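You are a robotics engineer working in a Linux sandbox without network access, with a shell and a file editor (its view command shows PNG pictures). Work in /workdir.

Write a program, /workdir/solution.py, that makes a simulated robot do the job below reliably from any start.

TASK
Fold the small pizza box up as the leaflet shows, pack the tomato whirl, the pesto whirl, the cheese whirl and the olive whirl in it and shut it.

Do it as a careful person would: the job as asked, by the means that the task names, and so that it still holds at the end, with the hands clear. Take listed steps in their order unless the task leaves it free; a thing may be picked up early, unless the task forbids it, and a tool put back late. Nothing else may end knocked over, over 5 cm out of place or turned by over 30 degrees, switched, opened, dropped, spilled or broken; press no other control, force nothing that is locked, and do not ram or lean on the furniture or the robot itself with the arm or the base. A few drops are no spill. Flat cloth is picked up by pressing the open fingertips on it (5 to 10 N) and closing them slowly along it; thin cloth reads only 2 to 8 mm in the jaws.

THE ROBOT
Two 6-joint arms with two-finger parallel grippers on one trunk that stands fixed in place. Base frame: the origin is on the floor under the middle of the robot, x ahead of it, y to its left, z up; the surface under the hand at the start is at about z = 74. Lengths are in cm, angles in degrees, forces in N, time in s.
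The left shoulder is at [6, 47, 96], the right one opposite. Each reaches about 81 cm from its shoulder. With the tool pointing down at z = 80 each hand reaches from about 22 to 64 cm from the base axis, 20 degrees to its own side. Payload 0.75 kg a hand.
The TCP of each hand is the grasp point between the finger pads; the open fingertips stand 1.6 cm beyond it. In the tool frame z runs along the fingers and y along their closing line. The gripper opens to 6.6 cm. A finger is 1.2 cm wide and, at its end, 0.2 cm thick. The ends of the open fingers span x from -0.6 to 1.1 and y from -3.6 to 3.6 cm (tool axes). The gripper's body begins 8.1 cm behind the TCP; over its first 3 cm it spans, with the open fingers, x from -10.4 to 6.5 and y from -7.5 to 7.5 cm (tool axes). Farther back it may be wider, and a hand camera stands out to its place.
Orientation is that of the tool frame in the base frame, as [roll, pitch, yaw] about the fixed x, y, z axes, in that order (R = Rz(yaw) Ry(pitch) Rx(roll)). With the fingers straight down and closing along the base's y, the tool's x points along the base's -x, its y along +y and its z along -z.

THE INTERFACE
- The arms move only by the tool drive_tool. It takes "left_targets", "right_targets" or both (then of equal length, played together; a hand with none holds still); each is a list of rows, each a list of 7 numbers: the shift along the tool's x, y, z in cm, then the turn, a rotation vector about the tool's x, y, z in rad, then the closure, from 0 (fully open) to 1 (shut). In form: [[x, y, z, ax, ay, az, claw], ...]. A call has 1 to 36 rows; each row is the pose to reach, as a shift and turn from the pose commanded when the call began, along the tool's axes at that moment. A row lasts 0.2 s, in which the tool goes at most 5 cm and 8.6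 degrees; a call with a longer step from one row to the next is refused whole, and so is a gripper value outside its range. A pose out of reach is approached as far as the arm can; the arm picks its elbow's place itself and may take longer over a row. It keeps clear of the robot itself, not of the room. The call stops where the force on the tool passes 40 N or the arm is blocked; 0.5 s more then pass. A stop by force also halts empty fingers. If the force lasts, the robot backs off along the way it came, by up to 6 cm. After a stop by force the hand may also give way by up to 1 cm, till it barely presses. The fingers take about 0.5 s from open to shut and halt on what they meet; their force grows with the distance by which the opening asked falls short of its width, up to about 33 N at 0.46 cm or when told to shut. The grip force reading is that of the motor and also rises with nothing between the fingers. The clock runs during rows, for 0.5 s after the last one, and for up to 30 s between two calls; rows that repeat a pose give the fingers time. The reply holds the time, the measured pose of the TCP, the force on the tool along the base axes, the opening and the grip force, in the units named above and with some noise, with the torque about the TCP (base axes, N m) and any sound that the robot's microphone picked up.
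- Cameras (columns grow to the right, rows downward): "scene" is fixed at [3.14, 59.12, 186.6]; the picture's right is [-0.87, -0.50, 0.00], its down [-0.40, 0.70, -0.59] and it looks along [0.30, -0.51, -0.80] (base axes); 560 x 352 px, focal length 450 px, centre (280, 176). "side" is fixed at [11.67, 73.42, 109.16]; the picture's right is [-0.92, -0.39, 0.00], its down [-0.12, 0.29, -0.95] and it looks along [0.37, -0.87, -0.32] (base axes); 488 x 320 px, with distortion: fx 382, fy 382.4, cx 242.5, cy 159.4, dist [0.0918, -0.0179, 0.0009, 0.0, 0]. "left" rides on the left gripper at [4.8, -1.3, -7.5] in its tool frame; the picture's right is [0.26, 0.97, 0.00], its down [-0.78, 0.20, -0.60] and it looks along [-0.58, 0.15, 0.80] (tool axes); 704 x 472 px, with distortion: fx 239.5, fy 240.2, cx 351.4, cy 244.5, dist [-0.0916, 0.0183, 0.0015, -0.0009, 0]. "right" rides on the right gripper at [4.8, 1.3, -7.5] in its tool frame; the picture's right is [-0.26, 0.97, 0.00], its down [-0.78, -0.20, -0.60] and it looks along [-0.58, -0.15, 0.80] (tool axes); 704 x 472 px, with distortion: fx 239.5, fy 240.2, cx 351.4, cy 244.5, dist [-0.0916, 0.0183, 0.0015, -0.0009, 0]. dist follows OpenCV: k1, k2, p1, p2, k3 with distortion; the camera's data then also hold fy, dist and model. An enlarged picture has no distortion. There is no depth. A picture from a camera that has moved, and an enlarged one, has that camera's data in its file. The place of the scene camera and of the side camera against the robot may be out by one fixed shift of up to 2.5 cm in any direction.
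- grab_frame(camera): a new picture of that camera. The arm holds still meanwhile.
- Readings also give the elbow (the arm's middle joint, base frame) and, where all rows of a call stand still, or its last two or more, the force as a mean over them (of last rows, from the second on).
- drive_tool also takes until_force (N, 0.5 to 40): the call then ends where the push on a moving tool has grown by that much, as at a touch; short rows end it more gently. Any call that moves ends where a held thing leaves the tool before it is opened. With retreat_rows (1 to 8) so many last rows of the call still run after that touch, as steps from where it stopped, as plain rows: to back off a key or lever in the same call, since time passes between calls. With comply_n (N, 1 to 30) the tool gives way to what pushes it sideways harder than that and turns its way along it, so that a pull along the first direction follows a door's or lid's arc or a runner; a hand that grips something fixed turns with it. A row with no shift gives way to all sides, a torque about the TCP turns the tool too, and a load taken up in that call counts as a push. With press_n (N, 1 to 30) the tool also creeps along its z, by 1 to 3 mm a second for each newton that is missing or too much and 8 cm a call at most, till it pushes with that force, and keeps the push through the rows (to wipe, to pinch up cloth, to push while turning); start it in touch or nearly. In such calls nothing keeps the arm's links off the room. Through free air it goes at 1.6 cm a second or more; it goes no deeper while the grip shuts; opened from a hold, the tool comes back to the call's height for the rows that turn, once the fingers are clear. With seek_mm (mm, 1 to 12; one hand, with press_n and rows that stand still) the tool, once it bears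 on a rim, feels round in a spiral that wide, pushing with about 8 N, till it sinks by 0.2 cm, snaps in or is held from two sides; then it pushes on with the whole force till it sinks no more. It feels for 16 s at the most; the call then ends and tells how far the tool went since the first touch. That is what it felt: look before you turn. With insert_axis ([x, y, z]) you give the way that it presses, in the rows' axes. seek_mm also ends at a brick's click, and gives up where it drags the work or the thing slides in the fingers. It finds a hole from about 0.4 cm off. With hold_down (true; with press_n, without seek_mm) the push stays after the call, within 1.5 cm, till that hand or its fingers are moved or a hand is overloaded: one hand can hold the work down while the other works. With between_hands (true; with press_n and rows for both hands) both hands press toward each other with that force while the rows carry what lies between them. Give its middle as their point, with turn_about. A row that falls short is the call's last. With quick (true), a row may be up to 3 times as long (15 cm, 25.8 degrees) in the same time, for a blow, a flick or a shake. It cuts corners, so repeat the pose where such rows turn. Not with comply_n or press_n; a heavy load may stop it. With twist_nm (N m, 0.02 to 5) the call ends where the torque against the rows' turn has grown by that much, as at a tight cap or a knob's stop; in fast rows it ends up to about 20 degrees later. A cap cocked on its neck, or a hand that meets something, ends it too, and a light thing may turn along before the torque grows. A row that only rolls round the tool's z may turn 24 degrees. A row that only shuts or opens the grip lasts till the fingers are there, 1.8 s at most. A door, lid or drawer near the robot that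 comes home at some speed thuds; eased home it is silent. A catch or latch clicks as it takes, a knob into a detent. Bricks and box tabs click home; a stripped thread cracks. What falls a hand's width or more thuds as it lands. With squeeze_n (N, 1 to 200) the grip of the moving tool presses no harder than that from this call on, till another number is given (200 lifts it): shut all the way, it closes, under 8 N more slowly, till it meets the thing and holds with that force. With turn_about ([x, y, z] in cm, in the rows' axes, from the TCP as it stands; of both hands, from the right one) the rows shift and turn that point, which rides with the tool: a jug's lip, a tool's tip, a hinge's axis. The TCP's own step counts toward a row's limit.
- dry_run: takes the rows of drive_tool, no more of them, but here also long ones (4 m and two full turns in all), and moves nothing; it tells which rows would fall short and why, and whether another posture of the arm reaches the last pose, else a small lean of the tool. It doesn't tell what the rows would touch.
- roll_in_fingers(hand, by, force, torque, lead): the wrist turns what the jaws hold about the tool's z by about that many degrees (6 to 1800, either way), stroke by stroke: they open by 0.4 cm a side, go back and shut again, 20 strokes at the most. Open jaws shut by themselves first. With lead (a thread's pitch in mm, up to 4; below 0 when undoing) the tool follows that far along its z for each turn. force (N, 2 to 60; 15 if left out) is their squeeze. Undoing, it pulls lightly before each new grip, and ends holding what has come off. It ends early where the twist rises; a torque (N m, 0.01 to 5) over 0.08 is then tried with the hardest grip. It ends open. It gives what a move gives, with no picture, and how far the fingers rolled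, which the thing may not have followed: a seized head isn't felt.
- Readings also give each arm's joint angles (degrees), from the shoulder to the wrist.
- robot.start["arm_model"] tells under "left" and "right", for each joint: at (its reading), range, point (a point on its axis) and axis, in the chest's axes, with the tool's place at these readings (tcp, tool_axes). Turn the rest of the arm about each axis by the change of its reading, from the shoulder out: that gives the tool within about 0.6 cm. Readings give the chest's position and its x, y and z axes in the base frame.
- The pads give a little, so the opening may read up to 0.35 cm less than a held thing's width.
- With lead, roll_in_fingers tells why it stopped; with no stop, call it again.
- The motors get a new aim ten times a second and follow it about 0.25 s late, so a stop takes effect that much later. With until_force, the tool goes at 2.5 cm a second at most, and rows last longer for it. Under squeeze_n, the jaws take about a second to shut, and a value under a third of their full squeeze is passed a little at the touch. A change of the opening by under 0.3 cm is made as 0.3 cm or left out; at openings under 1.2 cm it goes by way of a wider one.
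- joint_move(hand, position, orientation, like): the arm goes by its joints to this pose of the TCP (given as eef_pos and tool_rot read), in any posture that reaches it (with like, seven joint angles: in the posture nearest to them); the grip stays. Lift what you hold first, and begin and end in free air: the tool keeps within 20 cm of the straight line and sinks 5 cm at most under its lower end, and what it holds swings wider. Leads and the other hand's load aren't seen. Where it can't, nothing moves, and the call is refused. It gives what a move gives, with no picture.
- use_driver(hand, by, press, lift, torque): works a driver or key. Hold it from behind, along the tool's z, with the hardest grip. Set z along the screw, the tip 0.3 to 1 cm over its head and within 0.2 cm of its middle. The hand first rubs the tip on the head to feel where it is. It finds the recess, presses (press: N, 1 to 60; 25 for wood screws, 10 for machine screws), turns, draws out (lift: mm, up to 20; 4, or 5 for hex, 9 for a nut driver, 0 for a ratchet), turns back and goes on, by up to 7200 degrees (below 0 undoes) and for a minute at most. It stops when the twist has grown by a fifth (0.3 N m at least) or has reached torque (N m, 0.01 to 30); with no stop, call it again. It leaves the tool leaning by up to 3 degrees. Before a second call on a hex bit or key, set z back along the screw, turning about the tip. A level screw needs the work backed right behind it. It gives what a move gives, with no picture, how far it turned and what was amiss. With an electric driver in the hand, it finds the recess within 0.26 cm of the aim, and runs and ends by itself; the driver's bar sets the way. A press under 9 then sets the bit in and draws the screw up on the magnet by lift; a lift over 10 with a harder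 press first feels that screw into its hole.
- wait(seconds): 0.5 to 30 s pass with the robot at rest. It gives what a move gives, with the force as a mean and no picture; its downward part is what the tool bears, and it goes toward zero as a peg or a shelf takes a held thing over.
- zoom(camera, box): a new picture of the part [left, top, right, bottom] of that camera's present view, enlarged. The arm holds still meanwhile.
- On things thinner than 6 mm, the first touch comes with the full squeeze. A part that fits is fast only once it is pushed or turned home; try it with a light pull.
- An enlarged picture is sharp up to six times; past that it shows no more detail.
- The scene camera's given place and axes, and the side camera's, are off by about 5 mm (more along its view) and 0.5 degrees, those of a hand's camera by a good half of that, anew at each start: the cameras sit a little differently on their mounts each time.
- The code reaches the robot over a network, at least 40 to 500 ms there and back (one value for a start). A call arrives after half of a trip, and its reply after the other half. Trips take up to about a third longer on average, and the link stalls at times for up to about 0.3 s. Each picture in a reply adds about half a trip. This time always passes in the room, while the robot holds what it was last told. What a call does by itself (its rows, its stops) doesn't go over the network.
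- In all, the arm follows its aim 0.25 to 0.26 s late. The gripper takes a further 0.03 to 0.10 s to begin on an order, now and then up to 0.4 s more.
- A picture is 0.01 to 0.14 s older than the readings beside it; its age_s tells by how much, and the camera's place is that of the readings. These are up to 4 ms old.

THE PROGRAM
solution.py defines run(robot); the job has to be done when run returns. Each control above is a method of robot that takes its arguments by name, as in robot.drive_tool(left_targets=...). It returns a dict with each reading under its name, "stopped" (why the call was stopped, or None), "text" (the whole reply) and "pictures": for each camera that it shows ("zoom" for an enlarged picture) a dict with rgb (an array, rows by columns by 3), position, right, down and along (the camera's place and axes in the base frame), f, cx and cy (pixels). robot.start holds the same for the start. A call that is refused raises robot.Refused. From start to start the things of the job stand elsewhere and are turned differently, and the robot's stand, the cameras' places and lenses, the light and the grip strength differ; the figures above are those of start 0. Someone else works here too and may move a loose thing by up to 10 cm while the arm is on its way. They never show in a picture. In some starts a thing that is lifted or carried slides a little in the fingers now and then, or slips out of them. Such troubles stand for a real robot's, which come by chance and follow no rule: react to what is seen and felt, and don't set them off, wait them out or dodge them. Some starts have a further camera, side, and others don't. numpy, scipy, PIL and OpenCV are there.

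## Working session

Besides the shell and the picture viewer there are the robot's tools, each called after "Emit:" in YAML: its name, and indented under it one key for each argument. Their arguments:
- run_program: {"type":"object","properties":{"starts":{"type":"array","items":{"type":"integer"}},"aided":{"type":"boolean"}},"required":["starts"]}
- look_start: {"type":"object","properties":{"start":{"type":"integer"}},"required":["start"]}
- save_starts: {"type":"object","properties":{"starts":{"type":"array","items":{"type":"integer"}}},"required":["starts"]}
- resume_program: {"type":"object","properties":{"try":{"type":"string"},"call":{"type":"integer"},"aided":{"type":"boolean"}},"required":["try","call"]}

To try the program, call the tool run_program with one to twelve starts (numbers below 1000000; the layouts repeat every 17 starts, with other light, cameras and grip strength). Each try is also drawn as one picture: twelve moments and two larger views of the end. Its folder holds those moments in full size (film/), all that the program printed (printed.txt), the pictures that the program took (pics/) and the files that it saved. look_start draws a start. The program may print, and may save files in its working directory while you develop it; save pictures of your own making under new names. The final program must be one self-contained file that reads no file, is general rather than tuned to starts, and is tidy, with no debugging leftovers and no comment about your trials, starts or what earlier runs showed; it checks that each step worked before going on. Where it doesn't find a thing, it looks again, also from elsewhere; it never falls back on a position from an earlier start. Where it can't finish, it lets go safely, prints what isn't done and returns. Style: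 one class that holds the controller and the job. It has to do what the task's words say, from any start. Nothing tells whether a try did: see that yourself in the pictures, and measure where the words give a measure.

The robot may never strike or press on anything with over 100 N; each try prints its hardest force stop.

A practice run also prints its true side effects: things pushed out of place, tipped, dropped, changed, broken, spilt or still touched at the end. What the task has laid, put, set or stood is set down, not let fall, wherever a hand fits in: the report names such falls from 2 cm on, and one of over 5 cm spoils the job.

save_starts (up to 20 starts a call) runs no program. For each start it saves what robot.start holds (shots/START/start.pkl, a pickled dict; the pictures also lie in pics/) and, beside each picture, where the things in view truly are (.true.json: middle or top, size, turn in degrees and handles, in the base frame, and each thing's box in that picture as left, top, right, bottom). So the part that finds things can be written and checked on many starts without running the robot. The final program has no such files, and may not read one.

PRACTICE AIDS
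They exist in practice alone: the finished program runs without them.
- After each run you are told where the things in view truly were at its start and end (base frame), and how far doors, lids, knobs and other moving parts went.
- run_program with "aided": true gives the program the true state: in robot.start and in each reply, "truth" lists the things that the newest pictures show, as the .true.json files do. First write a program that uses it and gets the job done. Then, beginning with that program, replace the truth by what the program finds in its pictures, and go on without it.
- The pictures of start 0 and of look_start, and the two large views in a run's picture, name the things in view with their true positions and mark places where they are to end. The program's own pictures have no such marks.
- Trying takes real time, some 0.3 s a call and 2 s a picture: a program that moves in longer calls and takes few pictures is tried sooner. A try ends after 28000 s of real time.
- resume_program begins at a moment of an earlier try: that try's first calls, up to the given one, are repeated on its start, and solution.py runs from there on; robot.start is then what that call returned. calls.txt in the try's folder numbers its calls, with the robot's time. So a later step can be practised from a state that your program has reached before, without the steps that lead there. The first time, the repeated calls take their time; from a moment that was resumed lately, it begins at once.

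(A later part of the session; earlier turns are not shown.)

```bash
cd /workdir && sed -n 1,330p p4_job.py
```

```text
    # ------------------------------------------------------------------ placing the box

    def facing(self, hand):
        """The azimuth from this hand's end of the box toward the other."""
        return self.yaw + (90 if hand == "left" else -90)

    def hover(self, hand, place, shapes=()):
        """Bring the hand over a pose that depends on the box, look, and correct till it is there."""
        for _ in range(4):
            self.travel(hand, place())
            self.look(hand, shapes)
            if np.linalg.norm(place().tip - self.pose(hand)[0]) < 1.5:
                return

    def carried_to(self, places, points):
        """Points that go with the box, were it at each of these places (x, y, yaw)."""
        x, y, z = self.in_box(np.array(points)).T
        moved = places[:, :1] + 1j * places[:, 1:2] + (x + 1j * y) * np.exp(1j * np.radians(places[:, 2:]))
        return np.stack(np.broadcast_arrays(moved.real, moved.imag, z + self.state[PLACE][2]), -1)

    def slack(self, places, work):
        """For each place of the box, the least room that it and these poses of the hands have to spare."""
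        card = self.carried_to(places, self.outline()[::12])
        borne = [self.spot(x, y) for x in (-6, 6) for y in (-6, 6)]
        margins = [60.5 - card[..., 0], np.linalg.norm(card - self.tray, axis=2) - 13]
        for hand, goals in work.items():
            tips = [goal.tip + sign * OPEN / 2 * goal.frame[:, 1] for goal in goals for sign in (1, -1)]
            wrists = self.carried_to(places, [goal.tip - HAND * goal.frame[:, 2] for goal in goals])
            reach = np.linalg.norm(wrists - self.arms[hand].points[1], axis=2)
            margins += [REACH - reach, reach - 28, self.carried_to(places, tips)[..., 0] - 23]
            borne += [goal.tip + goal.finger * goal.frame[:, 1] for goal in goals if goal.push.any()]
        beyond = self.carried_to(places, borne)[..., :2] @ self.table[:, :2].T + self.table[:, 2]
        return np.hstack(margins + [-1 - beyond.max(2)]).min(1)

    def walls(self):
        """The walls that stand, so that the box can be taken by them."""
        return [wall for wall in ("front", "right side", "left side") if self.angle(wall) > 60]

    def arrange(self, home, **work):
        """Move the box, if need be, to where the hands can take up these poses; an idle hand is parked."""
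        yaws = np.arange(156, 235, 6) if self.walls() else self.yaw
        grid = np.stack(np.meshgrid(np.arange(28, 49), np.arange(0, 27), yaws), -1).reshape(-1, 3)
        places = np.vstack([[*self.state[PLACE][:2], self.yaw], grid])
        scores = (np.minimum(self.slack(places, work), 2) - 0.1 * np.linalg.norm(places[:, :2] - home, axis=1)
                  - 0.06 * np.abs(self.wrap(places[:, 2] - 180)))
        if scores[0] < scores.max() - 1:
            self.park("right")
            self.bring(places[scores.argmax()])
        for hand in HANDS:
            if hand not in work:
                self.park(hand)

    def bring(self, place):
        """Slide the box to a place (x, y, yaw): by a wall if one stands, else under the fingertips."""
        ends = np.array([[*self.state[PLACE][:2], self.yaw], place])
        wall = max(self.walls(), default=None,
                   key=lambda wall: min(self.slack(ends, {"left": [self.on_wall(wall, 0)]}).sum(), 0) + (wall == "front"))
        for _ in range(2 if wall else 7):
            self.hover("left", lambda: self.on_wall(wall, OPEN, 12) if wall else self.on_base(8))
            shift, turn = np.r_[place[:2] - self.state[PLACE][:2], 0], self.wrap(place[2] - self.yaw)
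            if np.linalg.norm(shift) < 1.5 and (abs(turn) < 5 or not wall):
                return
            if wall:
                self.pull(wall, shift, turn)
            else:
                self.drag(shift * min(1.4, 8 / np.linalg.norm(shift)))
        self.look("left")

    def on_base(self, height, press=0.0):
        return self.goal(self.spot(0, 0, height), self.pointing(self.facing("left")), OPEN, -press * UP)

    def drag(self, shift):
        """Press the left fingertips on the base and slide it; it follows them only in part."""
        self.settle("left", self.on_base(1.2))
        self.go("left", self.on_base(CARD), self.on_base(CARD, 10), step=0.5)
        self.state[PLACE] += shift
        self.move("left", self.on_base(CARD, 10), step=0.7)
        self.lift("left", 8)
        self.state[PLACE] -= 0.35 * shift
        self.disturb(0.5 + 0.2 * np.linalg.norm(shift), 3)

    def on_wall(self, wall, gap, height=2.5):
        """The left hand's jaws round the finished front wall or a side wall."""
        if wall == "front":
            return self.goal(self.spot(0, -8.28, height), self.pointing(self.yaw + 180), gap)
        out = SIDES[wall.split()[0]] * (8.15 + 3 / np.tan(np.radians(self.angle(wall))))
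        return self.goal(self.spot(out, -2, height), self.pointing(self.facing("left")), gap)

    def pull(self, wall, shift, turn):
        """Take a wall in the left hand's jaws and slide the box by it."""
        self.settle("left", self.on_wall(wall, 3.5, 6.5))
        self.go("left", self.on_wall(wall, 3.5), step=1)
        self.go("left", self.goal(gap=0), hold=4, squeeze_n=10)
        goals = []
        for _ in range(6):
            self.state[PLACE] += shift / 6
            self.state[TURN] += turn / 6 * UP
            goals.append(self.on_wall(wall, 0))
        self.disturb(0.5 + 0.05 * np.linalg.norm(shift), 3 + 0.1 * abs(turn))
        self.go("left", *goals, step=1, turn=3, hold=2)
        self.go("left", self.on_wall(wall, 3.5), self.goal(rest=2), self.on_wall(wall, OPEN, 12), squeeze_n=200)

    def pinning(self, hand, y, height=CARD, press=0.0, rest=0):
        frame = self.pointing(self.yaw + 90, 30, self.facing(hand))
        return self.goal(self.spot(0, y, height), frame, OPEN, -press * UP, rest=rest)

    def pin(self, hand, y):
        """Hold the blank down on its middle line with the open fingertips."""
        self.hover(hand, lambda: self.pinning(hand, y, 10))
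        self.settle(hand, self.pinning(hand, y, 1.5))
        self.go(hand, self.pinning(hand, y, press=1, rest=2), self.pinning(hand, y, press=12), step=0.5)

    # ------------------------------------------------------------------ sides, wings and flap

    @staticmethod
    def job(hand, panel, at, outer, width=0.0):
        """A hand at work on a panel: the place on its crease, which finger is outside, and the panel's width."""
        return SimpleNamespace(hand=hand, panel=panel, at=at, outer=outer, width=width)

    def jaws(self, job, inside, roll, width, height=CARD, press=0.0, gap=None, rest=0):
        """The hand astride a crease: one fingertip this far inside it, and rolled about that tip."""
        inward = -self.way(*self.outward[self.index[job.panel]])
        toward = np.degrees(np.arctan2(inward[1], inward[0]))
        across = -inward * np.cos(np.radians(roll)) + UP * np.sin(np.radians(roll))
        tip = self.spot(*job.at, height) + inside * inward + width / 2 * across
        return self.goal(tip, self.pointing(toward + 90 * job.outer, -roll, toward), width if gap is None else gap,
                         -press * UP, -job.outer * width / 2 * (roll > -4), rest)

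    def span(self, job, inside, angle, roll):
        """The opening at which the outer finger touches the panel."""
        angle, roll, radius = np.radians(angle), np.radians(roll), np.linspace(0, job.width, 60)
        x = -radius * np.cos(angle) - CARD / 2 * np.sin(angle) - inside
        z = radius * np.sin(angle) - CARD / 2 * (1 + np.cos(angle))
        across, up = z * np.sin(roll) - x * np.cos(roll), x * np.sin(roll) + z * np.cos(roll)
        return across[up >= 0].max() if (up >= 0).any() else across[-1]

    def prise(self, job, most, press=15):
        """Raise a flat or low panel: pinch its edge against a fingertip on its neighbour and roll the hand."""
        hand, angle = job.hand, np.radians(self.angle(job.panel))
        edge, rise = job.width * np.cos(angle), max(job.width * np.sin(angle) - CARD / 2, 0)
        inside, flat = OPEN - edge, rise < 0.8
        if flat:
            above, skim = self.jaws(job, inside - 0.5, -7, OPEN, 1.8), self.random.uniform(0.97, 1.05)
            inside, roll, widest = inside + 0.4, 14, OPEN - 1.2
            landing = [self.jaws(job, inside - 0.9, -7, OPEN, skim, rest=1), self.jaws(job, inside, -7, OPEN, skim),
                       self.jaws(job, inside, -4.5, OPEN, 0.5, press)]
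            tilts = np.r_[np.linspace(-4.5, 1, 9), np.linspace(2, roll, 8)]
            pinch = [self.jaws(job, inside - shut / 4, tilt, OPEN - shut / 2, max(CARD, -0.115 * tilt), press,
                               OPEN - 1.2 * shut) for tilt, shut in zip(tilts, np.interp(tilts, (-5, 0), (0, 1)))]
        else:
            above, roll, widest = self.jaws(job, inside - 0.5, 0, OPEN, 1.6), 0, OPEN
            landing = [self.jaws(job, inside - 0.5, 0, OPEN, 0.6), self.jaws(job, inside, 0, OPEN, 0.6),
                       self.jaws(job, inside, 0, OPEN, press=1, rest=1), self.jaws(job, inside, 0, OPEN, press=press)]
            pinch = [self.jaws(job, inside, 0, OPEN, press=press, gap=OPEN - 2, rest=4)]
        self.settle(hand, above)
        held = self.move(hand, *landing, step=0.4, turn=2) and self.move(hand, *pinch, squeeze_n=9)
        width, reached = self.opening(hand), 0
        inside -= (OPEN - width) / 2
        reach = width - edge
        self.arms[hand].gap = min(width - 0.5, widest)
        for rolls in np.linspace(roll, most, 7)[1:].reshape(3, 2):
            if not held or (flat and self.opening(hand) < min(width - 0.45, widest + 0.1)):
                break
            goals = []
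            for roll in rolls:
                along = min(rise + reach * np.sin(np.radians(roll)), job.width)
                width = np.sqrt(job.width ** 2 - along ** 2) + reach * np.cos(np.radians(roll))
                goals.append(self.jaws(job, inside, roll, width, press=press, gap=min(width - 0.5, widest)))
            reached = roll + np.degrees(np.arcsin(along / job.width))
            held = self.move(hand, *goals, turn=3, carrying=True)
        self.let_go(job, inside, roll)
        return reached

    def bend(self, job, target, most):
        """Fold a steep panel over: one fingertip holds its neighbour down while the other closes on it."""
        hand, angle = job.hand, self.angle(job.panel)
        inside = min(OPEN - job.width * np.cos(np.radians(angle)) - 0.6, job.width + 0.3)
        self.settle(hand, self.jaws(job, inside, 0, OPEN, 1.5))
        self.go(hand, self.jaws(job, inside, 0, OPEN, press=1, rest=2), self.jaws(job, inside, 0, OPEN, press=12), step=0.5)
        for angles in np.linspace(angle, target, 16).reshape(4, 4):
            rolls = np.clip(0.8 * (angles - max(angle, 65)), 0, most)
            goals = [self.jaws(job, inside, roll, self.span(job, inside, bent, roll), press=np.interp(bent, (80, 130), (12, 18)))
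                     for bent, roll in zip(angles, rolls)]
            if not self.move(hand, *goals, turn=4, squeeze_n=200):
                break
        self.let_go(job, inside, rolls[-1])

    def let_go(self, job, inside, roll):
        """Open the jaws about the inner fingertip, so that the panel springs back freely, and lift the hand."""
        self.arms[job.hand].gap = self.opening(job.hand)
        for press in (10, 2, 0):
            if self.move(job.hand, self.jaws(job, inside, 0.6 * roll, OPEN, press=press),
                         self.jaws(job, inside, 0.3 * roll, OPEN, press=0.4 * press),
                         self.jaws(job, inside, 0.1 * roll, OPEN, 0.8), self.jaws(job, inside, 0, OPEN, 7),
                         step=1.5, turn=4, squeeze_n=200):
                return
        raise Stuck(f"the {job.hand} hand is caught")

    def fold_poses(self, *jobs):
        return [self.jaws(job, inside, roll, OPEN, press=roll > 0) for job in jobs
                for inside, roll in ((OPEN - job.width, -7), (OPEN - job.width, 44), (job.width, 20))]

    def fold(self, job, home, rest, target, most):
        """Crease a panel that lies beside a flat one, in stages, till it stays at about the angle of rest."""
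        bends = 0
        for _ in range(12):
            self.arrange(home, **{job.hand: self.fold_poses(job)})
            self.hover(job.hand, lambda: self.jaws(job, np.interp(self.angle(job.panel), (30, 70), (1.5, 6)), 0, OPEN, 9))
            angle = self.angle(job.panel)
            if angle >= rest + 5 - 5 * min(bends, 3):
                return
            if angle < 50:
                reached = self.prise(job, 41 if angle < 12 else 32 if angle < 22 else 46)
            else:
                reached = min(target, 135) if angle < 58 else target
                self.bend(job, reached, most)
                bends += reached == target
            self.expect(job.panel, (max(0.6 * reached - 8, angle) + angle) / 2, 15)
            self.disturb()
        raise Stuck(f"the {job.panel} doesn't stay up")

    def fold_sides(self):
        jobs = [self.job("left", f"{side} side", (8.15 * sign, -2), -sign, 5.1) for side, sign in SIDES.items()]
        self.arrange((40, 17), left=self.fold_poses(*jobs))
        here = np.array([[*self.state[PLACE][:2], self.yaw]])
        for job in sorted(jobs, key=lambda job: -min(self.slack(here, {"left": self.fold_poses(job)})[0], 1)):
            self.fold(job, (40, 17), 73, 146, 40)

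    def fold_wings(self):
        for side, sign in SIDES.items():
            self.fold(self.job("right", f"{side} wing", (7.7 * sign, 24), sign, 4.3), (38, 14), 86, 172, 30)

    def fold_flap(self):
        self.fold(self.job("right", "flap", (0, 30.05), -1, 4.3), (38, 14), 60, 135, 30)

    # ------------------------------------------------------------------ the ears

    def fork(self, side, end, flip, angle, gap, lift=0.0, wall=86):
        """The jaws round an ear from above, with the ear and its side wall at these angles."""
        name, y = f"{side} {end} ear", 12.6 if end == "back" else -12.6
        point = self.placed(name, (SIDES[side] * 10.6, y), {name: angle, f"{side} side": wall})[0]
        across = flip * self.placed(name, (0, 0), {name: angle, f"{side} side": 90})[1][:, 2]
        return self.goal(point + lift * UP, np.c_[np.cross(UP, across), across, -UP], gap)

    def fold_ear(self, side, end, target):
        """Take an ear between the left hand's fingers and turn it well past square."""
        name, rest = f"{side} {end} ear", 0.6 * (target - 12)
        flip = min((1, -1), key=lambda flip: self.strain(
            "left", [self.fork(side, end, flip, angle, 0) for angle in (0, 50, 100, 150)]))
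        self.expect(name, self.angle(name), 7)
        for _ in range(4):
            self.hover("left", lambda: self.fork(side, end, flip, self.angle(name), OPEN, 8))
            first, wall = self.angle(name), self.angle(f"{side} side")
            if first > 72:
                return
            self.settle("left", self.fork(side, end, flip, first, 4, 4.5, wall))
            self.go("left", self.fork(side, end, flip, first, 4, 0, wall), self.fork(side, end, flip, first, 0.6), step=1, hold=3)
            self.go("left", *[self.fork(side, end, flip, angle, 0.6) for angle in np.linspace(first, target, 18)], hold=2)
            self.go("left", *[self.fork(side, end, flip, angle, 0.6) for angle in np.linspace(target, rest, 8)],
                    self.fork(side, end, flip, rest, 2.5), self.goal(rest=2), self.fork(side, end, flip, rest, 2.5, 8))
            self.expect(name, rest - 6, 15)
            self.disturb(0.3, 1, 3)
        raise Stuck(f"the {name} doesn't stay in")

    def fold_ears(self, end):
        forks = [self.fork(side, end, 1, angle, 0) for side in SIDES for angle in (0, 70, 150)]
        self.arrange((38, 17), left=forks, right=[self.pinning("right", 24, press=1)])
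        self.pin("right", 24)
        for side in SIDES:
            self.fold_ear(side, end, 152 if end == "front" else 156)
        self.lift("right")

    def round_corner(self, side, angle, flip, height=3.2):
        """One fingertip outside the side wall and the other behind its back ear, with the ear at this angle."""
        sign, sine, cosine = SIDES[side], np.sin(np.radians(angle)), np.cos(np.radians(angle))
        room = np.interp(angle, (60, 80, 105, 170), (1.1, 1.0, 0.25, 0.15))
        anvil = self.spot(sign * (8.15 + room), np.interp(angle, (60, 150), (6.6, 4.2)), height)
        pusher = self.spot(sign * (8.15 - 4.1 * sine + room * cosine), 8.33 + 4.1 * cosine + room * sine, height)
        across = flip * self.unit(pusher - anvil)
        return self.goal((anvil + pusher) / 2, np.c_[np.cross(UP, across), across, -UP],
                         min(np.linalg.norm(pusher - anvil), OPEN))

    def square_ear(self, side):
        """Squeeze a back ear flat against its side wall, so that it stays square."""
        name = f"{side} back ear"
        for pinches in range(4):
            self.arrange((38, 18), left=[self.round_corner(side, angle, 1) for angle in (65, 170)])
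            flip = min((1, -1), key=lambda flip: self.strain("left", [self.round_corner(side, angle, flip) for angle in (65, 170)]))
            self.hover("left", lambda: self.round_corner(side, 62, flip, 12))
            if pinches and self.angle(name) > 90 - 4 * pinches:
                return
            first = np.clip(self.angle(name) - 15, 55, 70)
            self.settle("left", self.round_corner(side, first, flip, 6.5))
            self.go("left", self.round_corner(side, first, flip), step=1)
            goals = [self.round_corner(side, angle, flip) for angle in np.linspace(first, 178, 16)]
            self.move("left", *goals, hold=2)
            self.go("left", *goals[::-2], goals[0], self.round_corner(side, first, flip, 12))
            self.expect(name, 90, 8)
            self.disturb(2, 4)
        raise Stuck(f"the {name} doesn't stay square")

    def square_ears(self):
        for side in SIDES:
            self.square_ear(side)

    # ------------------------------------------------------------------ the front wall

    def outer_tip(self, inside, height, roll, width=OPEN, push=(0, 0), rest=0):
        """The left hand astride the front crease, placed by its outer fingertip, which pushes inward and down."""
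        goal = self.jaws(self.job("left", "front", (0, -8.65), 1), inside + width * np.cos(np.radians(roll)), roll, width,
                         height - width * np.sin(np.radians(roll)), rest=rest)
        goal.finger, goal.push = width / 2, self.way(0, push[0], -push[1])
        return goal

    def astride(self, inner, outer, press=0.0, rest=0):
        """The left hand with its two fingertips at these places, each given as (inside the front crease, height)."""
        inward, up = np.subtract(inner, outer)
        goal = self.outer_tip(*outer, -np.degrees(np.arctan2(up, inward)), np.hypot(inward, up), (0, press), rest)
        goal.finger = 0
        return goal

    def on_strip(self, reach, *angles):
        """A place on the outside of the inner wall, as (inside the front crease, height), at these angles."""
        point, turn = self.placed("inner", (0, -14.5 - reach), zip(STRIP, angles))
        return self.in_box(point - CARD / 2 * turn[:, 2])[1:] + [8.65, 0]

    def look_at_strip(self, shapes):
        self.hover("left", lambda: self.outer_tip(-7, 12, -25), shapes)

    def curl_strip(self):
```

```bash
cd /workdir && sed -n 330,620p p4_job.py
```

```text
    def curl_strip(self):
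        """Lift the flat strip's edge off the table with a fingertip that bears hard on it."""
        self.settle("left", self.outer_tip(-11.7, 1.2, -6))
        self.go("left", self.outer_tip(-11.7, 0, -6, push=(0, 6), rest=1), self.outer_tip(-10.85, 0, -6, push=(14, 5), rest=1), step=0.4)
        goals = []
        for angle in np.radians(np.linspace(5, 46, 7)):
            slant = max(angle - 0.25, 0)
            goals.append(self.outer_tip(-5.5 - 5.35 * np.cos(angle), 5.35 * np.sin(angle), -6,
                                        push=(15 * np.cos(slant), 15 * np.sin(slant))))
        self.move("left", *goals, step=0.7)
        self.go("left", self.outer_tip(-11.7, 4.5, -6), self.outer_tip(-11.7, 8, -6))

    def raise_strip(self):
        """Take the strip's raised edge up on the outer finger's pad."""
        inside, height = self.on_strip(5)
        low = max(height - 1.5, 0.35 * height)
        self.settle("left", self.outer_tip(inside - 1.2, height + 1, -10))
        path = [(inside - 1.2, low), (inside + 0.7, low), (-9.7, 1.6), (-9.2, 2.8), (-8.1, 4.9), (-6.4, 6.8), (-4.2, 8.2),
                (-1.8, 8.9), (0.5, 8.9)]
        self.move("left", *[self.outer_tip(*point, -10) for point in path], step=0.6)
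        self.go("left", self.outer_tip(-4, 9.5, -10), self.outer_tip(-8, 10, -10), self.outer_tip(-9, 14, -10))

    def push_front(self):
        """Push the front wall upright once, so that it stays half raised."""
        def behind_wall(angle, clear=0.0):
            sine, cosine = np.sin(np.radians(angle)), np.cos(np.radians(angle))
            return self.outer_tip(-4 * cosine - CARD / 2 * sine - clear, 4 * sine, -25)

        first = self.angle("front")
        self.settle("left", self.outer_tip(*(self.on_strip(5) + [-2, 1]), -25))
        self.go("left", behind_wall(first, 2.5), step=1.5)
        self.move("left", *[behind_wall(angle) for angle in np.linspace(first, 92, 5)], step=0.6, hold=2)
        self.go("left", behind_wall(60), behind_wall(45, 1), self.outer_tip(-7, 12, -25), step=1.5)

    def stand_front(self):
        """Work the strip up off the table in stages while the right hand holds the base down."""
        poses = [self.outer_tip(-11.7, 0, -6), self.outer_tip(0.5, 8.9, -10), self.outer_tip(0, 4, -25)]
        self.arrange((38, 16), left=poses, right=[self.pinning("right", 4.5)])
        self.look_at_strip(SHAPES)
        self.pin("right", 4.5)
        curled = False
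        for _ in range(10):
            if self.angle("front") > 34:
                return self.lift("right")
            if self.angle("front") > 17:
                self.push_front()
            elif curled or self.on_strip(5)[1] > 1:
                self.raise_strip()
                curled = False
            else:
                self.curl_strip()
                curled = True
            self.disturb(0.3, 1, 2)
            self.look_at_strip(SHAPES[:5])
        raise Stuck("the front wall doesn't come up")

    def on_back_ears(self, height, gap, press=0.0):
        """The right hand leant far over, with the flanks of its fingers across both back ears."""
        frame = self.pointing(self.yaw - 90, 60, self.yaw - 90)
        along = 8.33 + 4.3 * np.cos(np.radians(self.angle("left back ear", "right back ear") / 2))
        return self.goal(self.spot(0, along, height) - frame @ [1.7, 0, -5.3], frame, gap, -press * UP)

    def hold_sides(self):
        """Keep both side walls upright, and the box in its place, by pressing the back ears down."""
        self.hover("right", lambda: self.on_back_ears(13, OPEN))
        self.settle("right", self.on_back_ears(7.2, OPEN))
        for height, gap, press in ((5.8, OPEN, 2), (5.7, OPEN, 10), (5.4, 5.6, 13), (5.1, 4.7, 15), (4.9, 4.0, 15)):
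            self.go("right", self.on_back_ears(height, gap, press), step=0.4, hold=2)
        for side in SIDES:
            self.expect(f"{side} side", 90, 3)
            self.expect(f"{side} front ear", self.angle(f"{side} front ear") + 5, 5)
        self.disturb(0.3, 1)

    def rolling(self, front, swing, radius, press=0.0, clear=0.0):
        """One fingertip behind the front wall and the other on the inner wall, swung round the wall's top crease."""
        wall, beyond = np.radians(front), np.radians(front + swing)
        upper = np.array([-5.1 * np.cos(wall) - radius * np.cos(beyond) - clear,
                          CARD / 2 + 5.1 * np.sin(wall) + radius * np.sin(beyond)])
        height = min(3.6 * np.sin(wall), upper[1])
        inside = min(-height / np.tan(wall) - 0.2, upper[0] - 0.47 * (upper[1] - height))
        return self.astride(upper, (inside, height), press)

    def roll_strip(self):
        """Push the strip over in a widening spiral, which folds its top crease; then the sides are held by it."""
        front, swing = self.angle("front"), self.angle("top") + 0.68 * self.angle("inner") - 4
        start = self.rolling(front, swing, 2, clear=2)
        self.settle("left", self.goal(start.tip + 3 * UP, start.frame, start.gap))
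        stages = ((front, 0, 2, 0), (65, 15, 1.9, 0), (88, 25, 1.8, 0), (90, 50, 1.8, 1), (90, 75, 1.9, 3), (90, 105, 2.05, 6))
        self.go("left", start, *[self.rolling(wall, max(turn, swing), radius, press) for wall, turn, radius, press in stages],
                step=0.6, turn=3)
        self.go("right", self.on_back_ears(5.6, 4.6), self.on_back_ears(7.5, 6), self.on_back_ears(13, OPEN), step=0.8)
        for goal in (self.rolling(90, 122, 2.2, 7), self.rolling(90, 131, 2.9, 4), self.rolling(90, 136, 3.9, 3),
                     self.astride((2.9, 1), (-0.9, 1.7), 3)):
            self.go("left", goal, step=0.6, turn=3)

    def pinch_wall(self):
        """Close the jaws on the inner wall till its tabs are over their slots, and stroke it down."""
        job = self.job("left", "front", (0, -8.65), 1)
        for inside, roll in zip(np.linspace(2.6, 1.1, 6), np.linspace(11, 2, 6)):
            height = 1 + 0.25 * (2.6 - inside)
            width = (inside + 0.15) * np.cos(np.radians(roll)) + (5.25 - height) * np.sin(np.radians(roll))
            self.go("left", self.jaws(job, inside, roll, width, height, 3, max(width - 0.3, 1.4)), hold=2, squeeze_n=16)
        self.go("left", self.jaws(job, 0.8, 0, 0.9, 1.5, gap=0), hold=6, squeeze_n=8)
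        if self.opening("left") < 1.3:
            self.move("left", self.jaws(job, 0.8, 0, 0.9, 1.2, 10, 0), self.jaws(job, 0.8, 0, 0.9, 0.8, 13, 0), step=0.3, hold=3)
        self.arms["left"].gap = self.opening("left")
        self.go("left", self.astride((1.8, 1.2), (-1, 1.2)), self.astride((2.3, 1.5), (-4.3, 1.5), rest=2),
                self.astride((2.3, 10), (-4.3, 10)), step=1.5, squeeze_n=200)

    def on_top(self, height, press=0.0):
        """The left hand's open fingertips on the top of the front wall."""
        return self.goal(self.spot(0, -8.1, height), self.pointing(self.facing("left")), OPEN, -press * UP)

    def seat_tabs(self):
        """Press on the rolled wall till both tabs have clicked into their slots."""
        for most in (20, 24, 26):
            if self.angle("front") < 75:
                break
            self.settle("left", self.on_top(6.5))
            self.move("left", self.on_top(5.6), self.on_top(5.4, most / 2), self.on_top(5.4, most), step=0.4, hold=4)
            self.lift("left", 7)
            self.look("left", SHAPES[-2:])
            if self.clicks >= 2:
                return self.angle("front") > 75
        return False

    def roll_front(self):
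        """Roll the strip over the front ears and press its tabs home."""
        if min(self.angle(f"{side} back ear") for side in SIDES) < 72:
            self.fold_ears("back")
        poses = [self.rolling(42, 10, 2.2, clear=2), self.astride((2.9, 1), (-0.9, 1.7)), self.on_top(5)]
        self.arrange((38, 17), left=poses, right=[self.on_back_ears(5, OPEN)])
        self.look_at_strip(SHAPES[3:])
        if self.angle("front") < 75:
            self.hold_sides()
            self.look("left")
            self.clicks = 0
            self.roll_strip()
            self.pinch_wall()
            self.disturb(1, 3, 2)
            self.hover("left", lambda: self.on_top(12), SHAPES[-2:])
        if not self.seat_tabs():
            raise Stuck("the tabs aren't in their slots")
        for name in (*STRIP, "left side", "right side", "left front ear", "right front ear"):
            self.expect(name, 90, 1)
        self.disturb(0.3, 1)

    # ------------------------------------------------------------------ the back wall and the lid

    def by_wing(self, back, gap, above=0.0):
        """The right hand's jaws on the outer corner of the right wing, with the back wall this far up."""
        point = self.placed("right wing", (10.6, 26.3), {"back": back, "lid": 0, "right wing": 90})[0]
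        return self.goal(point + above * UP, self.pointing(self.facing("right")), gap)

    def raise_lid(self):
        """Lift the lid by a wing, far enough to get behind it afterwards."""
        first = self.angle("back")
        self.settle("right", self.by_wing(first, 3.5, 3))
        self.go("right", self.by_wing(first, 3.5), step=1)
        self.go("right", self.goal(gap=0), hold=4, squeeze_n=10)
        self.move("right", *[self.by_wing(back, 0) for back in np.linspace(first, 65, 13)], step=1.5, hold=1)
        self.go("right", *[self.by_wing(back, 0) for back in np.linspace(65, 25, 6)], self.by_wing(25, 3),
                self.goal(rest=2), self.by_wing(25, 3, 7), squeeze_n=200)
        self.expect("back", 19, 10)

    def on_lid(self, reach, back, lid, clear=0.0):
        """A place on the outside of the lid, as y and z in the box frame, at these angles."""
        point, turn = self.placed("lid", (0, 13.75 + reach), {"back": back, "lid": lid})
        return self.in_box(point - (CARD / 2 + clear) * turn[:, 2])[1:]

    def behind(self, y, z, lean, width=None):
        """The right hand's open jaws behind the lid, one above the other, placed by the upper fingertip."""
        width = np.clip(z - 4, 1.5, OPEN) if width is None else width
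        return self.jaws(self.job("right", "back", (0, 8.65), -1), 8.65 - y, -lean, width, z)

    def under(self, back, lid, clear=0.0):
        """The right hand's upper finger under the lid's far edge, at these angles."""
        slant = np.radians(max(60, back + lid))
        return self.behind(*(self.on_lid(16.3, back, lid, clear) - 2.5 * np.array([np.cos(slant), np.sin(slant)])), 55)

    def push_lid(self):
        """Push the sloping lid up by its far edge till the back wall is upright."""
        first, lid = self.angle("back"), self.angle("lid")
        y, z = self.on_lid(16.3, first, lid)
        self.travel("right", self.behind(y + 3, z + 4, 55), 0.2)
        self.go("right", self.behind(y + 2, z - 2, 55), self.under(first, lid, 1))
        self.go("right", *[self.under(back, lid) for back in np.linspace(first, 98, 11)], step=1.5, hold=1)

    def stand_back(self):
        """Crease the back wall, so that it stays half raised, while the left hand holds the base down."""
        poses = [self.by_wing(0, 0), self.by_wing(65, 0), self.under(19, 0), self.under(98, 0)]
        self.arrange((37, 9), left=[self.pinning("left", 2)], right=poses)
        self.pin("left", 2)
        for _ in range(3):
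            self.hover("right", lambda: self.by_wing(self.angle("back"), OPEN, 8))
            if self.angle("back") > 12:
                break
            self.raise_lid()
            self.disturb(0.3, 1)
        else:
            raise Stuck("the lid doesn't come off the table")
        lid = self.angle("lid")
        self.push_lid()
        self.go("right", *[self.under(back, lid) for back in (85, 70, 55, 45, 30)], step=1.5)
        tip = self.pose("right")[0]
        self.go("right", self.goal(tip + self.way(0, 5)), self.goal(tip + self.way(0, 6, 8)))
        self.lift("left")
        self.expect("back", 33, 8)
        self.expect("lid", lid, 4)
        self.disturb(0.3, 1)
        self.look("left")

    def over_hinge(self, lid, back_off=0.0):
        """The right hand with one fingertip on the lid and the other against the back wall."""
        y, z = self.on_lid(5.5, 90, lid)
        run, drop = 8.8 + back_off - y, z - 4.0
        return self.behind(y, z, np.degrees(np.arctan2(drop, run)), min(np.hypot(run, drop), OPEN))

    def lid_felt(self):
        """The lid's angle, were it against the right hand's fingertips with the back wall upright."""
        tip, frame = self.pose("right")
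        tips = [self.in_box(tip + sign * self.opening("right") / 2 * frame[:, 1]) for sign in (1, -1)]
        return max([np.degrees(np.arctan2(8.65 - y, z - 5.25)) for _, y, z in tips if y < 7.5], default=0)

    def before(self, y, z, push=(0, 0), lean=48):
        """The left hand's open fingertips side by side, placed by their upper corners, pushing inward and down."""
        frame = self.pointing(self.yaw - 90, lean, self.yaw + 90)
        return self.goal(self.spot(0, y, z) - 0.55 * frame[:, 0], frame, OPEN, self.way(0, push[0], -push[1]))

    def on_flap(self, lid, slant, clear=0.0, push=0.0):
        """The left hand on the flap, above the front wall, with the flap at this angle from straight up."""
        reach = min(self.on_lid(16.3, 90, lid)[1] - 6.9, 2.9)
        point, turn = self.placed("flap", (0, 30.05 + reach), {"back": 90, "lid": lid, "flap": slant - lid})
        return self.before(*self.in_box(point - (CARD / 2 + clear) * turn[:, 2])[1:], (push, 0))

    def look_at_lid(self, back, lid, doubt):
        self.expect("back", back, doubt / 3)
        self.expect("lid", lid, doubt)
        self.disturb(0.5, 2)
        self.travel("left", self.before(-12, 18, lean=60), 2)
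        self.look("left")

    def lower_lid(self):
        """Tip the lid over till its wings are in the box, while the left hand keeps the box from sliding."""
        self.hover("left", lambda: self.before(-13, 12, lean=60))
        self.settle("left", self.before(-10.5, 4.3))
        self.go("left", self.before(-8.8, 4.3), step=0.7)
        self.push_lid()
        first = min(self.lid_felt(), 60)
        for reach, lid in ((11, 14), (9, 20), (7.5, 28), (6.3, 35), (5.5, 42)):
            lid = max(lid, first)
            self.go("right", self.behind(*self.on_lid(reach, 90, lid), min(52, 82 - lid), OPEN), step=1)
        for lid, back_off in ((46, 1.0), (52, 0.5), (58, 0.3), (64, 0.2), (70, 0.1)):
            self.go("right", self.over_hinge(max(lid, first), back_off), step=0.7, turn=3)
        self.go("left", self.before(-13, 4.3), self.before(-14, 12))

    def tuck_flap(self):
        """Push the flap behind the front wall with the left hand while the right one takes the lid down."""
        aim = 70
        for _ in range(5):
            self.look_at_lid(89, self.lid_felt(), 7)
            first = self.angle("lid")
            if abs(first - 67) < 3.5:
                break
            aim += np.clip(67 - first, -8, 8)
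            self.go("right", self.over_hinge(aim), step=0.5)
        else:
            raise Stuck("the wings don't go into the box")
        self.settle("left", self.on_flap(first, first + 50, 2))
        self.go("left", *[self.on_flap(first, slant, 0, 4 * (slant > 160)) for slant in np.linspace(first + 55, 184, 7)], step=0.7)
        for lid in np.linspace(first, 80, 6)[1:]:
            self.go("left", self.on_flap(lid, 183, 0, 4), step=0.5)
            self.go("right", self.over_hinge(aim + 1.25 * (lid - first)), step=0.5)
        self.go("left", self.before(-10, 7.5), self.before(-10, 11), step=1.5)
        self.move("right", self.over_hinge(aim + 88 - first), step=0.5)
        self.go("left", self.before(-5, 11), self.before(-5, 6.5), step=1)
        self.move("left", self.before(-5, 6.2, (0, 10)), hold=3)
        self.lift("left")
        self.go("right", self.over_hinge(65, 2))
        self.lift("right")

    def shut(self):
        self.arrange((36, 7), left=[self.before(-8.8, 4.3), self.before(-5, 11)],
                     right=[self.under(33, 0), self.over_hinge(46), self.over_hinge(90)])
        self.lower_lid()
        self.tuck_flap()
        self.park("right")
        self.expect("flap", 85, 5)
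        self.look_at_lid(85, 80, 20)
        if self.angle("back", "lid") < 174:
            raise Stuck("the lid has sprung open")
```

```bash
cd /workdir && cat p3_see.py
```

```text
    # ------------------------------------------------------------------ seeing

    def take(self, hand):
        """A new picture of a hand's camera."""
        return self.prepare(hand, self.robot.grab_frame(camera=hand)["pictures"][hand])

    def prepare(self, hand, picture):
        """A picture's colours and its camera's place on the tool."""
        joints = self.joints(hand)
        tip, frame = self.forward(hand, joints)[:2]
        axes = Rotation.from_matrix(np.array([picture[key] for key in ("right", "down", "along")]).T).as_matrix()
        logs = np.log(cv2.GaussianBlur(picture["rgb"].astype(np.float32), (0, 0), 0.7) + 6)
        view = SimpleNamespace(
            hand=hand, joints=joints, rgb=picture["rgb"], gap=self.opening(hand), size=np.array(logs.shape[1::-1]),
            seat=(np.array(picture["position"]) - tip) @ frame + TIP, sight=frame.T @ axes,
            focal=np.array([picture["f"], picture.get("fy") or picture["f"]]),
            centre=np.array([picture["cx"], picture["cy"]], float),
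            lens=np.zeros(5) if picture.get("dist") is None else np.array(picture["dist"], float),
            light=logs.mean(2), warm=logs[..., 0] - logs[..., 2])
        arm = self.arms[hand]
        if arm.cast is None:
            arm.cast = np.clip(np.median(view.warm[-60:, np.r_[:90, -90:0]]), -0.15, 0.15)
        view.warm -= arm.cast
        view.card = np.clip((view.warm - np.interp(view.light, np.log([190, 230]), [0.12, 0.03])) / 0.1, 0, 1)
        view.fingers = self.own_fingers(view)
        view.free = 1 - cv2.dilate(self.dark_parts(view) | view.fingers, np.ones((7, 7)))
        view.layers = np.dstack([view.light, view.warm, view.card, view.free]).astype(np.float32)
        return view

    @staticmethod
    def dark_parts(view):
        """Broad, dark and colourless patches: the arms and the tray."""
        dark = ((np.abs(cv2.blur(view.warm, (3, 3))) < 0.17) & (view.light < np.log(95))).astype(np.uint8)
        dark = cv2.morphologyEx(dark, cv2.MORPH_OPEN, np.ones((3, 3)))
        dark = cv2.morphologyEx(dark, cv2.MORPH_CLOSE, np.ones((5, 5)))
        count, patches = cv2.connectedComponents(dark)
        broad = np.zeros(count, np.uint8)
        broad[np.unique(patches[cv2.morphologyEx(dark, cv2.MORPH_OPEN, np.ones((15, 15))) > 0])] = 1
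        return broad[patches]

    def own_fingers(self, view):
        mask = np.zeros(view.light.shape, np.uint8)
        camera = self.on_tool(view, self.arms[view.hand].mount)
        for sign in (1, -1):
            outer, first, second, inner = self.project(view, camera, (FINGER + [0, view.gap / 2, 0]) * [1, sign, 1])
            wedge = [first + 700 * self.unit(outer - first), first, second, second + 700 * self.unit(inner - second)]
            cv2.fillConvexPoly(mask, np.round(wedge).astype(np.int32), 1)
        held = self.arms[view.hand].held
        if held is not None:
            cv2.fillConvexPoly(mask, cv2.convexHull(np.round(self.project(view, camera, held)).astype(np.int32)), 1)
        return mask

    def on_tool(self, view, mount):
        return view.seat + mount[:3], self.rot(mount[3:]) @ view.sight

    def camera(self, view, state):
        """Where the camera truly was, its axes, and the points and axes of the joints that carried it."""
        tip, frame, points, axes = self.forward(view.hand, view.joints + state[OFFSETS[view.hand]])
        seat, sight = self.on_tool(view, self.arms[view.hand].mount)
        return tip + frame @ (seat - TIP), frame @ sight, points, axes

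    @staticmethod
    def project(view, camera, points):
        local = (points - camera[0]) @ camera[1]
        depth = np.maximum(local[..., 2], 0.05)
        x, y = local[..., 0] / depth, local[..., 1] / depth
        k1, k2, p1, p2, k3 = view.lens
        r = np.minimum(x * x + y * y, 6)
        bent = [x * k + 2 * p1 * x * y + p2 * (r + 2 * x * x), y * k + p1 * (r + 2 * y * y) + 2 * p2 * x * y]
        return np.stack(bent, -1) * view.focal + view.centre

    @staticmethod
    def sample(layer, pixels):
        pixels = np.clip(pixels, -9, 9999).astype(np.float32)
        return cv2.remap(layer, pixels[..., 0], pixels[..., 1], cv2.INTER_LINEAR)

    def find_mount(self, view):
        """How the camera sits on the hand, from the outlines of the two open fingers."""
        points, tangents = [], []
        for sign in (1, -1):
            corners = (FINGER + [0, view.gap / 2, 0]) * [1, sign, 1]
            for start, end, count in zip(corners, corners[1:], (10, 4, 10)):
                points += [start + (k + 1) / (count + 1) * (end - start) for k in range(count)]
                tangents += [sign * (end - start)] * count
        points, tangents = np.array(points), np.array(tangents)
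        grey, doubt, best = np.exp(view.light), np.array([0.35, 0.35, 0.45, 0.3, 0.3, 0.3]), (-1, None)
        for attempt in range(8):
            mount = self.random.normal(0, doubt) * (attempt > 0)
            for reach in (20, 14, 8, 5, 3, 2):
                pixels = self.project(view, self.on_tool(view, mount), points)
                along = self.unit(self.project(view, self.on_tool(view, mount), points + 0.01 * tangents) - pixels)
                normal, steps = along[:, ::-1] * [-1, 1], np.arange(-reach, reach + 0.1, 0.25)
                profile = self.sample(grey, pixels[:, None] + steps[:, None] * normal[:, None])
                rise = (profile[:, 4:] - profile[:, :-4]) / (profile[:, :-4] + 20)
                miss, strength = steps[2:-2][rise.argmax(1)], np.clip(rise.max(1) / 0.15, 0, 1)
                slope = np.array([((self.project(view, self.on_tool(view, mount + 0.01 * unit), points) - pixels)
                                   * normal).sum(1) * 100 for unit in np.eye(6)]).T
                step = np.zeros(6)
                for _ in range(4):
                    weight = strength / (1 + ((slope @ step - miss) / (0.3 * reach)) ** 2)
                    step = np.linalg.solve(slope.T @ (slope * weight[:, None]) + np.diag(doubt ** -2),
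                                           slope.T @ (weight * miss) - mount / doubt ** 2)
                mount = mount + step
            best = max(best, (weight.mean(), mount), key=lambda fit: fit[0])
        return best

    def edges(self, view, state, panels, reach):
        """Where these panels' edges should show, and how much like an edge the picture is across each."""
        rim, camera = self.rim, self.camera(view, state)
        turns, shifts = self.panel_frames(state)
        eye = np.einsum("pij,pi->pj", turns, camera[0] - shifts)
        face = CARD * (eye[:, 2] > CARD / 2)
        fold = np.where(rim.fold >= 0, state[FOLDS][rim.fold], 0)
        i = np.flatnonzero(panels[rim.panel] & ((rim.fold < 0) | (fold > 25)))
        own = rim.panel[i]
        inset = face[own] / 2 * np.tan(np.radians(np.clip(fold[i], 0, 130)) / 2)
        flat = rim.point[i] + face[own, None] * UP - inset[:, None] * rim.out[i]
        points = np.einsum("nij,nj->ni", turns[own], flat) + shifts[own]
        pixels = self.project(view, camera, points)
        local = (points[None] - shifts[:, None]) @ turns - eye[:, None]
        part = (face - eye[:, 2])[:, None] / (local[..., 2] + 1e-9)
        hidden = self.panel_at(eye[:, None] + part[..., None] * local) == np.arange(len(turns))[:, None]
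        hidden &= (part > 0) & ((1 - part) * np.linalg.norm(points - camera[0], axis=1) > 0.25)
        shown = ~hidden.any(0) & ((pixels > 4) & (pixels < view.size - 5)).all(1)
        if shown.sum() < 2:
            return None
        i, own, points, pixels = i[shown], own[shown], points[shown], pixels[shown]
        moves = np.stack([self.project(view, camera, points + 0.01 * unit) - pixels for unit in np.eye(3)], 2) * 100
        along = np.einsum("nij,njk,nk->ni", moves, turns[own], rim.along[i]) * rim.length[i, None]
        normal = self.unit(along)[:, ::-1] * [1, -1]
        slope = np.einsum("ni,nij->nj", normal, moves)
        outward = np.sign(np.einsum("nj,njk,nk->n", slope, turns[own], rim.out[i]))[:, None]
        normal, slope, steps = normal * outward, slope * outward, np.arange(-reach - 3, reach + 4)
        line = pixels[:, None] + steps[:, None] * normal[:, None]
        profile = sum(self.sample(view.layers, line + k * along[:, None]) for k in (-0.3, 0, 0.3)) / 3
        change = np.linalg.norm(profile[:, 2:, :2] - profile[:, :-2, :2], axis=2) / 0.1
        middle = change[:, 2:-2]
        peak = np.clip(middle / (np.maximum(change[:, 1:-3], change[:, 3:-1]) + 1e-6), 0, 1) ** 4
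        free = np.minimum(profile[:, :-6, 3], profile[:, 6:, 3]) > 0.99
        like = middle ** 2 / (1 + middle ** 2) * peak * (0.1 + 0.9 * profile[:, :-6, 2]) * free
        facing = (eye[own, 2] - CARD / 2) / np.linalg.norm(points - camera[0], axis=1)
        weight = np.minimum(np.linalg.norm(along, axis=1) / 10, 1) * np.minimum((facing / 0.12) ** 2, 1)
        return SimpleNamespace(own=own, points=points, pixels=pixels, slope=slope, like=like, steps=steps[3:-3],
                               weight=weight, free=free[:, reach],
                               crease=rim.fold[i] >= 0, camera=camera, turns=turns, shifts=shifts)

    def agreement(self, view, state, panels, blur=1.5):
        """The evidence for these panels being there, and how much of their edges is in view."""
        edges = self.edges(view, state, panels, int(2 * blur) + 1)
        if edges is None:
            return 0.0, 0.0
        found = (edges.like * np.exp(-0.5 * (edges.steps / blur) ** 2)).max(1)
        weight = edges.weight * edges.free * np.where(edges.crease, 0.3, 1)
        return (weight * (found - 0.3)).sum(), weight.sum()

    def refine(self, view, state, panels, blurs):
        """Pull the model's edges onto the picture's, against what was known before."""
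        prior = information = np.linalg.inv(self.spread)
        for blur in blurs:
            edges = self.edges(view, state, panels, int(2.5 * blur) + 1)
            if edges is None:
                break
            odds = edges.like * np.exp(-0.5 * (edges.steps / blur) ** 2)
            total = odds.sum(1) + 1e-9
            miss = odds @ edges.steps / total
            scatter = odds @ edges.steps ** 2 / total - miss ** 2
            weight = 0.3 * edges.weight * total / (total + 0.3) / (scatter + 0.15 * blur ** 2 + 1)

            def swing(pivots, axes):
                arms = np.cross(edges.points[:, None] - pivots, edges.slope[:, None])
                return np.radians((arms * axes).sum(2))

            creases = np.einsum("pij,pj->pi", edges.turns, self.crease) + edges.shifts
            hinges = np.einsum("pij,pj->pi", edges.turns, self.hinge)
            slope = np.zeros((len(miss), len(state)))
            slope[:, OFFSETS[view.hand]] = -swing(*edges.camera[2:])
            slope[:, PLACE] = edges.slope
            slope[:, TURN] = swing(state[PLACE], np.eye(3))
            slope[:, FOLDS] = swing(creases, hinges) * self.carried[edges.own]
            step = np.zeros(len(state))
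            for _ in range(3):
                robust = weight / (1 + ((slope @ step - miss) / (blur + 0.5)) ** 2)
                information = slope.T @ (slope * robust[:, None]) + prior
                step = np.linalg.solve(information, slope.T @ (robust * miss) + prior @ (self.state - state))
            state = state + step
        return state, information

    def surprise(self, state):
        change = state - self.state
        return change @ np.linalg.solve(self.spread, change)

    def fit(self, view, starts=()):
        """The state that best explains a picture, how sure it is, and the evidence for it."""
        doubts = np.sqrt(np.diag(self.spread)[FOLDS])
        loose = doubts > 6
        firm = ~self.carried[:, loose].any(1)
        everything = np.ones(len(loose), bool)
        if not len(starts):
            root = np.linalg.cholesky(self.spread)
            starts = [self.state + root @ self.random.normal(0, 1.2, len(root)) * (k > 0) for k in range(8)]
        fits = []
        for k, start in enumerate(starts):
            start = np.r_[start[:FOLDS.start], self.state[FOLDS]]
            state = self.refine(view, start, firm, (16, 12, 9, 6, 4, 3, 2))[0]
            evidence, amount = self.agreement(view, state, firm)
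            fits.append((evidence - 0.3 * self.surprise(state), state))
            if k >= 1 and max(fit[0] for fit in fits) > max(0.45 * amount, 25):
                break
        state = max(fits, key=lambda fit: fit[0])[1]
        for _ in range(2 if loose.sum() > 1 else 1):
            for i in np.flatnonzero(loose):
                later = loose & self.carried[:, i] & (np.arange(len(loose)) != i)
                panels = self.carried[:, i] & ~self.carried[:, later].any(1)
                mean = self.state[FOLDS][i]
                angles = np.arange(0, min(mean + 4 * doubts[i], 180), 2.5)
                scores = []
                for angle in angles:
                    state[FOLDS.start + i] = angle
                    odd = np.log1p(((angle - mean) / doubts[i]) ** 2)
                    scores.append(self.agreement(view, state, panels, 2.5)[0] - 0.5 * odd)
                state[FOLDS.start + i] = angles[np.argmax(scores)]
        state, information = self.refine(view, state, everything, (3, 2.5, 2, 1.5, 1.2))
        evidence, amount = self.agreement(view, state, everything)
        return SimpleNamespace(state=state, spread=np.linalg.inv(information), evidence=evidence, amount=amount)

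    def candidates(self, view, reach, swing):
        """Likely places of the box around the expected one, by the card's colour in and around its outline."""
        upright = np.r_[self.state[:12], 0, 0, self.state[PLACE][2], 0, 0, 0, self.state[FOLDS]]
        turns, shifts = self.panel_frames(upright)
        rim, pick = self.rim, np.flatnonzero(self.rim.fold < 0)[::3]
        points, signs = [], []
        for offset in (-1.2, 1.2):
            flat, own = rim.point[pick] + offset * rim.out[pick], rim.panel[pick]
            placed = np.einsum("nij,nj->ni", turns[own], flat) + shifts[own]
            keep = (self.panel_at(flat) < 0) & (placed[:, 2] < shifts[0][2] + 1) if offset > 0 else own >= 0
            points.append(placed[keep])
            signs.append(np.full(keep.sum(), -np.sign(offset) / max(keep.sum(), 1)))
        points, signs = np.vstack(points), np.concatenate(signs)
        card = view.card * np.clip((0.95 - view.warm) / 0.15, 0, 1)
        layer = cv2.GaussianBlur(((2 * card - 1) * view.free).astype(np.float32), (0, 0), 3)
        grid = np.arange(-reach, reach + 0.1, 1.5)
        places = np.stack(np.meshgrid(grid, grid, [0.0]), -1).reshape(-1, 3) + [*self.state[PLACE][:2], 0]
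        camera, found = self.camera(view, self.state), []
        for yaw in self.yaw + np.arange(-swing, swing + 0.1, 6):
            pixels = self.project(view, camera, points @ self.rot(UP, yaw).T + places[:, None])
            scores = self.sample(layer, pixels) @ signs
            found.append((scores.max(), *places[scores.argmax(), :2], yaw))
        starts = []
        for _, x, y, yaw in sorted(found, reverse=True)[:8]:
            starts.append(self.state.copy())
            starts[-1][[PLACE.start, PLACE.start + 1, TURN.stop - 1]] = x, y, yaw
        return starts

    def locate(self, view, shapes=(), reach=12, swing=36):
        """Update the estimate from a picture, trying these shapes of the strip. False if the box isn't found."""
        self.spread[OFFSETS[view.hand], OFFSETS[view.hand]] += np.diag([0.1, 0.1, 0.15, 0.3, 0.3, 0.2]) ** 2
        self.disturb(0.05, 0.2, 0.1)
        known, fits = (self.state, self.spread), []
        for moved in (False, True):
            for shape in shapes or [()]:
                self.state, self.spread = known[0].copy(), known[1].copy()
                for name, angle in zip(STRIP, shape):
                    self.expect(name, angle, min(2 + angle / 2, 5.9))
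                if moved:
                    self.disturb(0.7 * reach, 0.6 * swing)
                fits.append((moved, self.fit(view, self.candidates(view, reach, swing) if moved else ())))
            best = max(fits, key=lambda fit: fit[1].evidence - 6 * fit[0])[1]
            if best.evidence >= max(0.35 * best.amount, 15):
                break
        found = best.evidence >= max(0.15 * best.amount, 8)
        self.state, self.spread = (best.state, best.spread) if found else known
        self.state[FOLDS] = np.maximum(self.state[FOLDS], -0.5)
        return found

    def look(self, hand, shapes=()):
        if not self.locate(self.take(hand), shapes):
            raise Stuck("the box isn't where it was expected")

    def overlook(self, hand, x, y):
        """A picture from high above a point, with the camera looking nearly straight down."""
        self.travel(hand, self.goal(np.array([x, y, self.state[PLACE][2] + 25]), self.pointing(0, 25, 180), OPEN), 3)
        return self.take(hand)

    def find_box(self, swing, shapes=()):
        """Look for the box from one place after another, and give the picture that shows it."""
        for x, y in ((36, 14), (44, 24), (32, 28), (44, 6)):
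            view = self.overlook("left", x, y)
            if self.locate(view, shapes, 27, swing):
                return view
        raise Stuck("the box isn't to be seen")

    def find_table(self, views):
        """The edges of the table around the blank, as outward normals and distances from the origin."""
        points = []
        for view in views:
            plane, logs, shown = self.from_above(view, self.state[PLACE], 40, self.state[PLACE][2], 0.5)
            top = (logs[..., 0] - logs[..., 2] - self.arms[view.hand].cast < -0.15) & shown
            top = cv2.morphologyEx(top.astype(np.uint8), cv2.MORPH_OPEN, np.ones((5, 5)))
            blank = cv2.dilate((self.panel_at(self.in_box(plane)) >= 0).astype(np.uint8), np.ones((7, 7)))
            patches = cv2.connectedComponents(top | blank)[1]
            points.append(plane[(patches == patches[80, 80]) & (top > 0)])
        self.table = ConvexHull(np.vstack(points + [self.outline()])[:, :2]).equations

    def find_things(self):
        """Calibrate both cameras, and find the blank, the table and the tray."""
        for hand in HANDS:
            self.arms[hand].mount = self.find_mount(self.take(hand))[1]
        first = self.take("left")
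        self.locate(first, reach=27, swing=177)
        self.tray = np.mean([whirl.top for whirl in self.loose_whirls(len(PLACES))], 0)
        self.find_table([first, self.find_box(177)])

    def from_above(self, view, middle, reach, height, pitch):
        """A picture laid on a level plane: the plane's points, their log colours, and which ones are in view."""
        grid = np.arange(-reach, reach + 0.01, pitch)
        plane = np.stack(np.broadcast_arrays(middle[0] + grid[:, None], middle[1] + grid, height), -1)
        pixels = self.project(view, self.camera(view, self.state), plane)
        logs = np.log(self.sample(cv2.GaussianBlur(view.rgb.astype(np.float32), (0, 0), 0.7), pixels) + 6)
        return plane, logs, self.sample(1.0 - view.fingers, pixels) > 0.99

    def whirls(self, view, middle, reach):
        """The whirls around a point, best first: round, golden things with a rim and a spiral."""
        plane, logs, shown = self.from_above(view, middle, reach + 4, self.state[PLACE][2] + TRAY + WHIRL_HEIGHT, 0.15)
        shown = cv2.erode(shown.astype(np.float32), np.ones((5, 5)))
        x, y = np.mgrid[-28:29, -28:29] * 0.15
        radius, bearing = np.hypot(x, y), np.arctan2(y, x)

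        def mean(layer, low, high, wave=1):
            ring = (radius >= low) & (radius < high)
            return (cv2.filter2D(layer * shown, -1, ring * wave / ring.sum())
                    / np.maximum(cv2.filter2D(shown, -1, ring / ring.sum()), 0.7))

        down, across = np.gradient(cv2.GaussianBlur(logs, (0, 0), 0.7), axis=(0, 1))
        energy = (down ** 2 + across ** 2).sum(2) + 0.04 ** 2
        straight, slanted = (down ** 2 - across ** 2).sum(2) / energy, 2 * (down * across).sum(2) / energy
        spiral, rim = (mean(straight, low, high, np.cos(2 * bearing)) + mean(slanted, low, high, np.sin(2 * bearing))
                       for low, high in ((0.6, 2.2), (2.3, 2.9)))
        golden = np.clip(logs[..., :2].mean(2) - logs[..., 2] - 0.7 * self.arms[view.hand].cast, 0, 1)
        inner = mean(golden, 0, 2.5)
        score = (0.4 * spiral + 0.6 * rim + 0.5 * (inner - mean(golden, 3.4, 4.2))) * np.clip(inner / 0.4, 0, 1)
        found = []
        peaks = (score == cv2.dilate(score, np.ones((41, 41)))) & (score > 0.55)
        for i, j in np.argwhere(peaks[26:-26, 26:-26]) + 26:
            colours = logs[i - 11:i + 12, j - 11:j + 12].mean((0, 1))
            weight = np.maximum(score[i - 2:i + 3, j - 2:j + 3] - 0.9 * score[i, j], 0)[..., None]
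            found.append(SimpleNamespace(top=(plane[i - 2:i + 3, j - 2:j + 3] * weight).sum((0, 1)) / weight.sum(), score=score[i, j],
                                         red=colours[0] - colours[1], light=colours[:2].mean()))
        return sorted(found, key=lambda whirl: -whirl.score)
```

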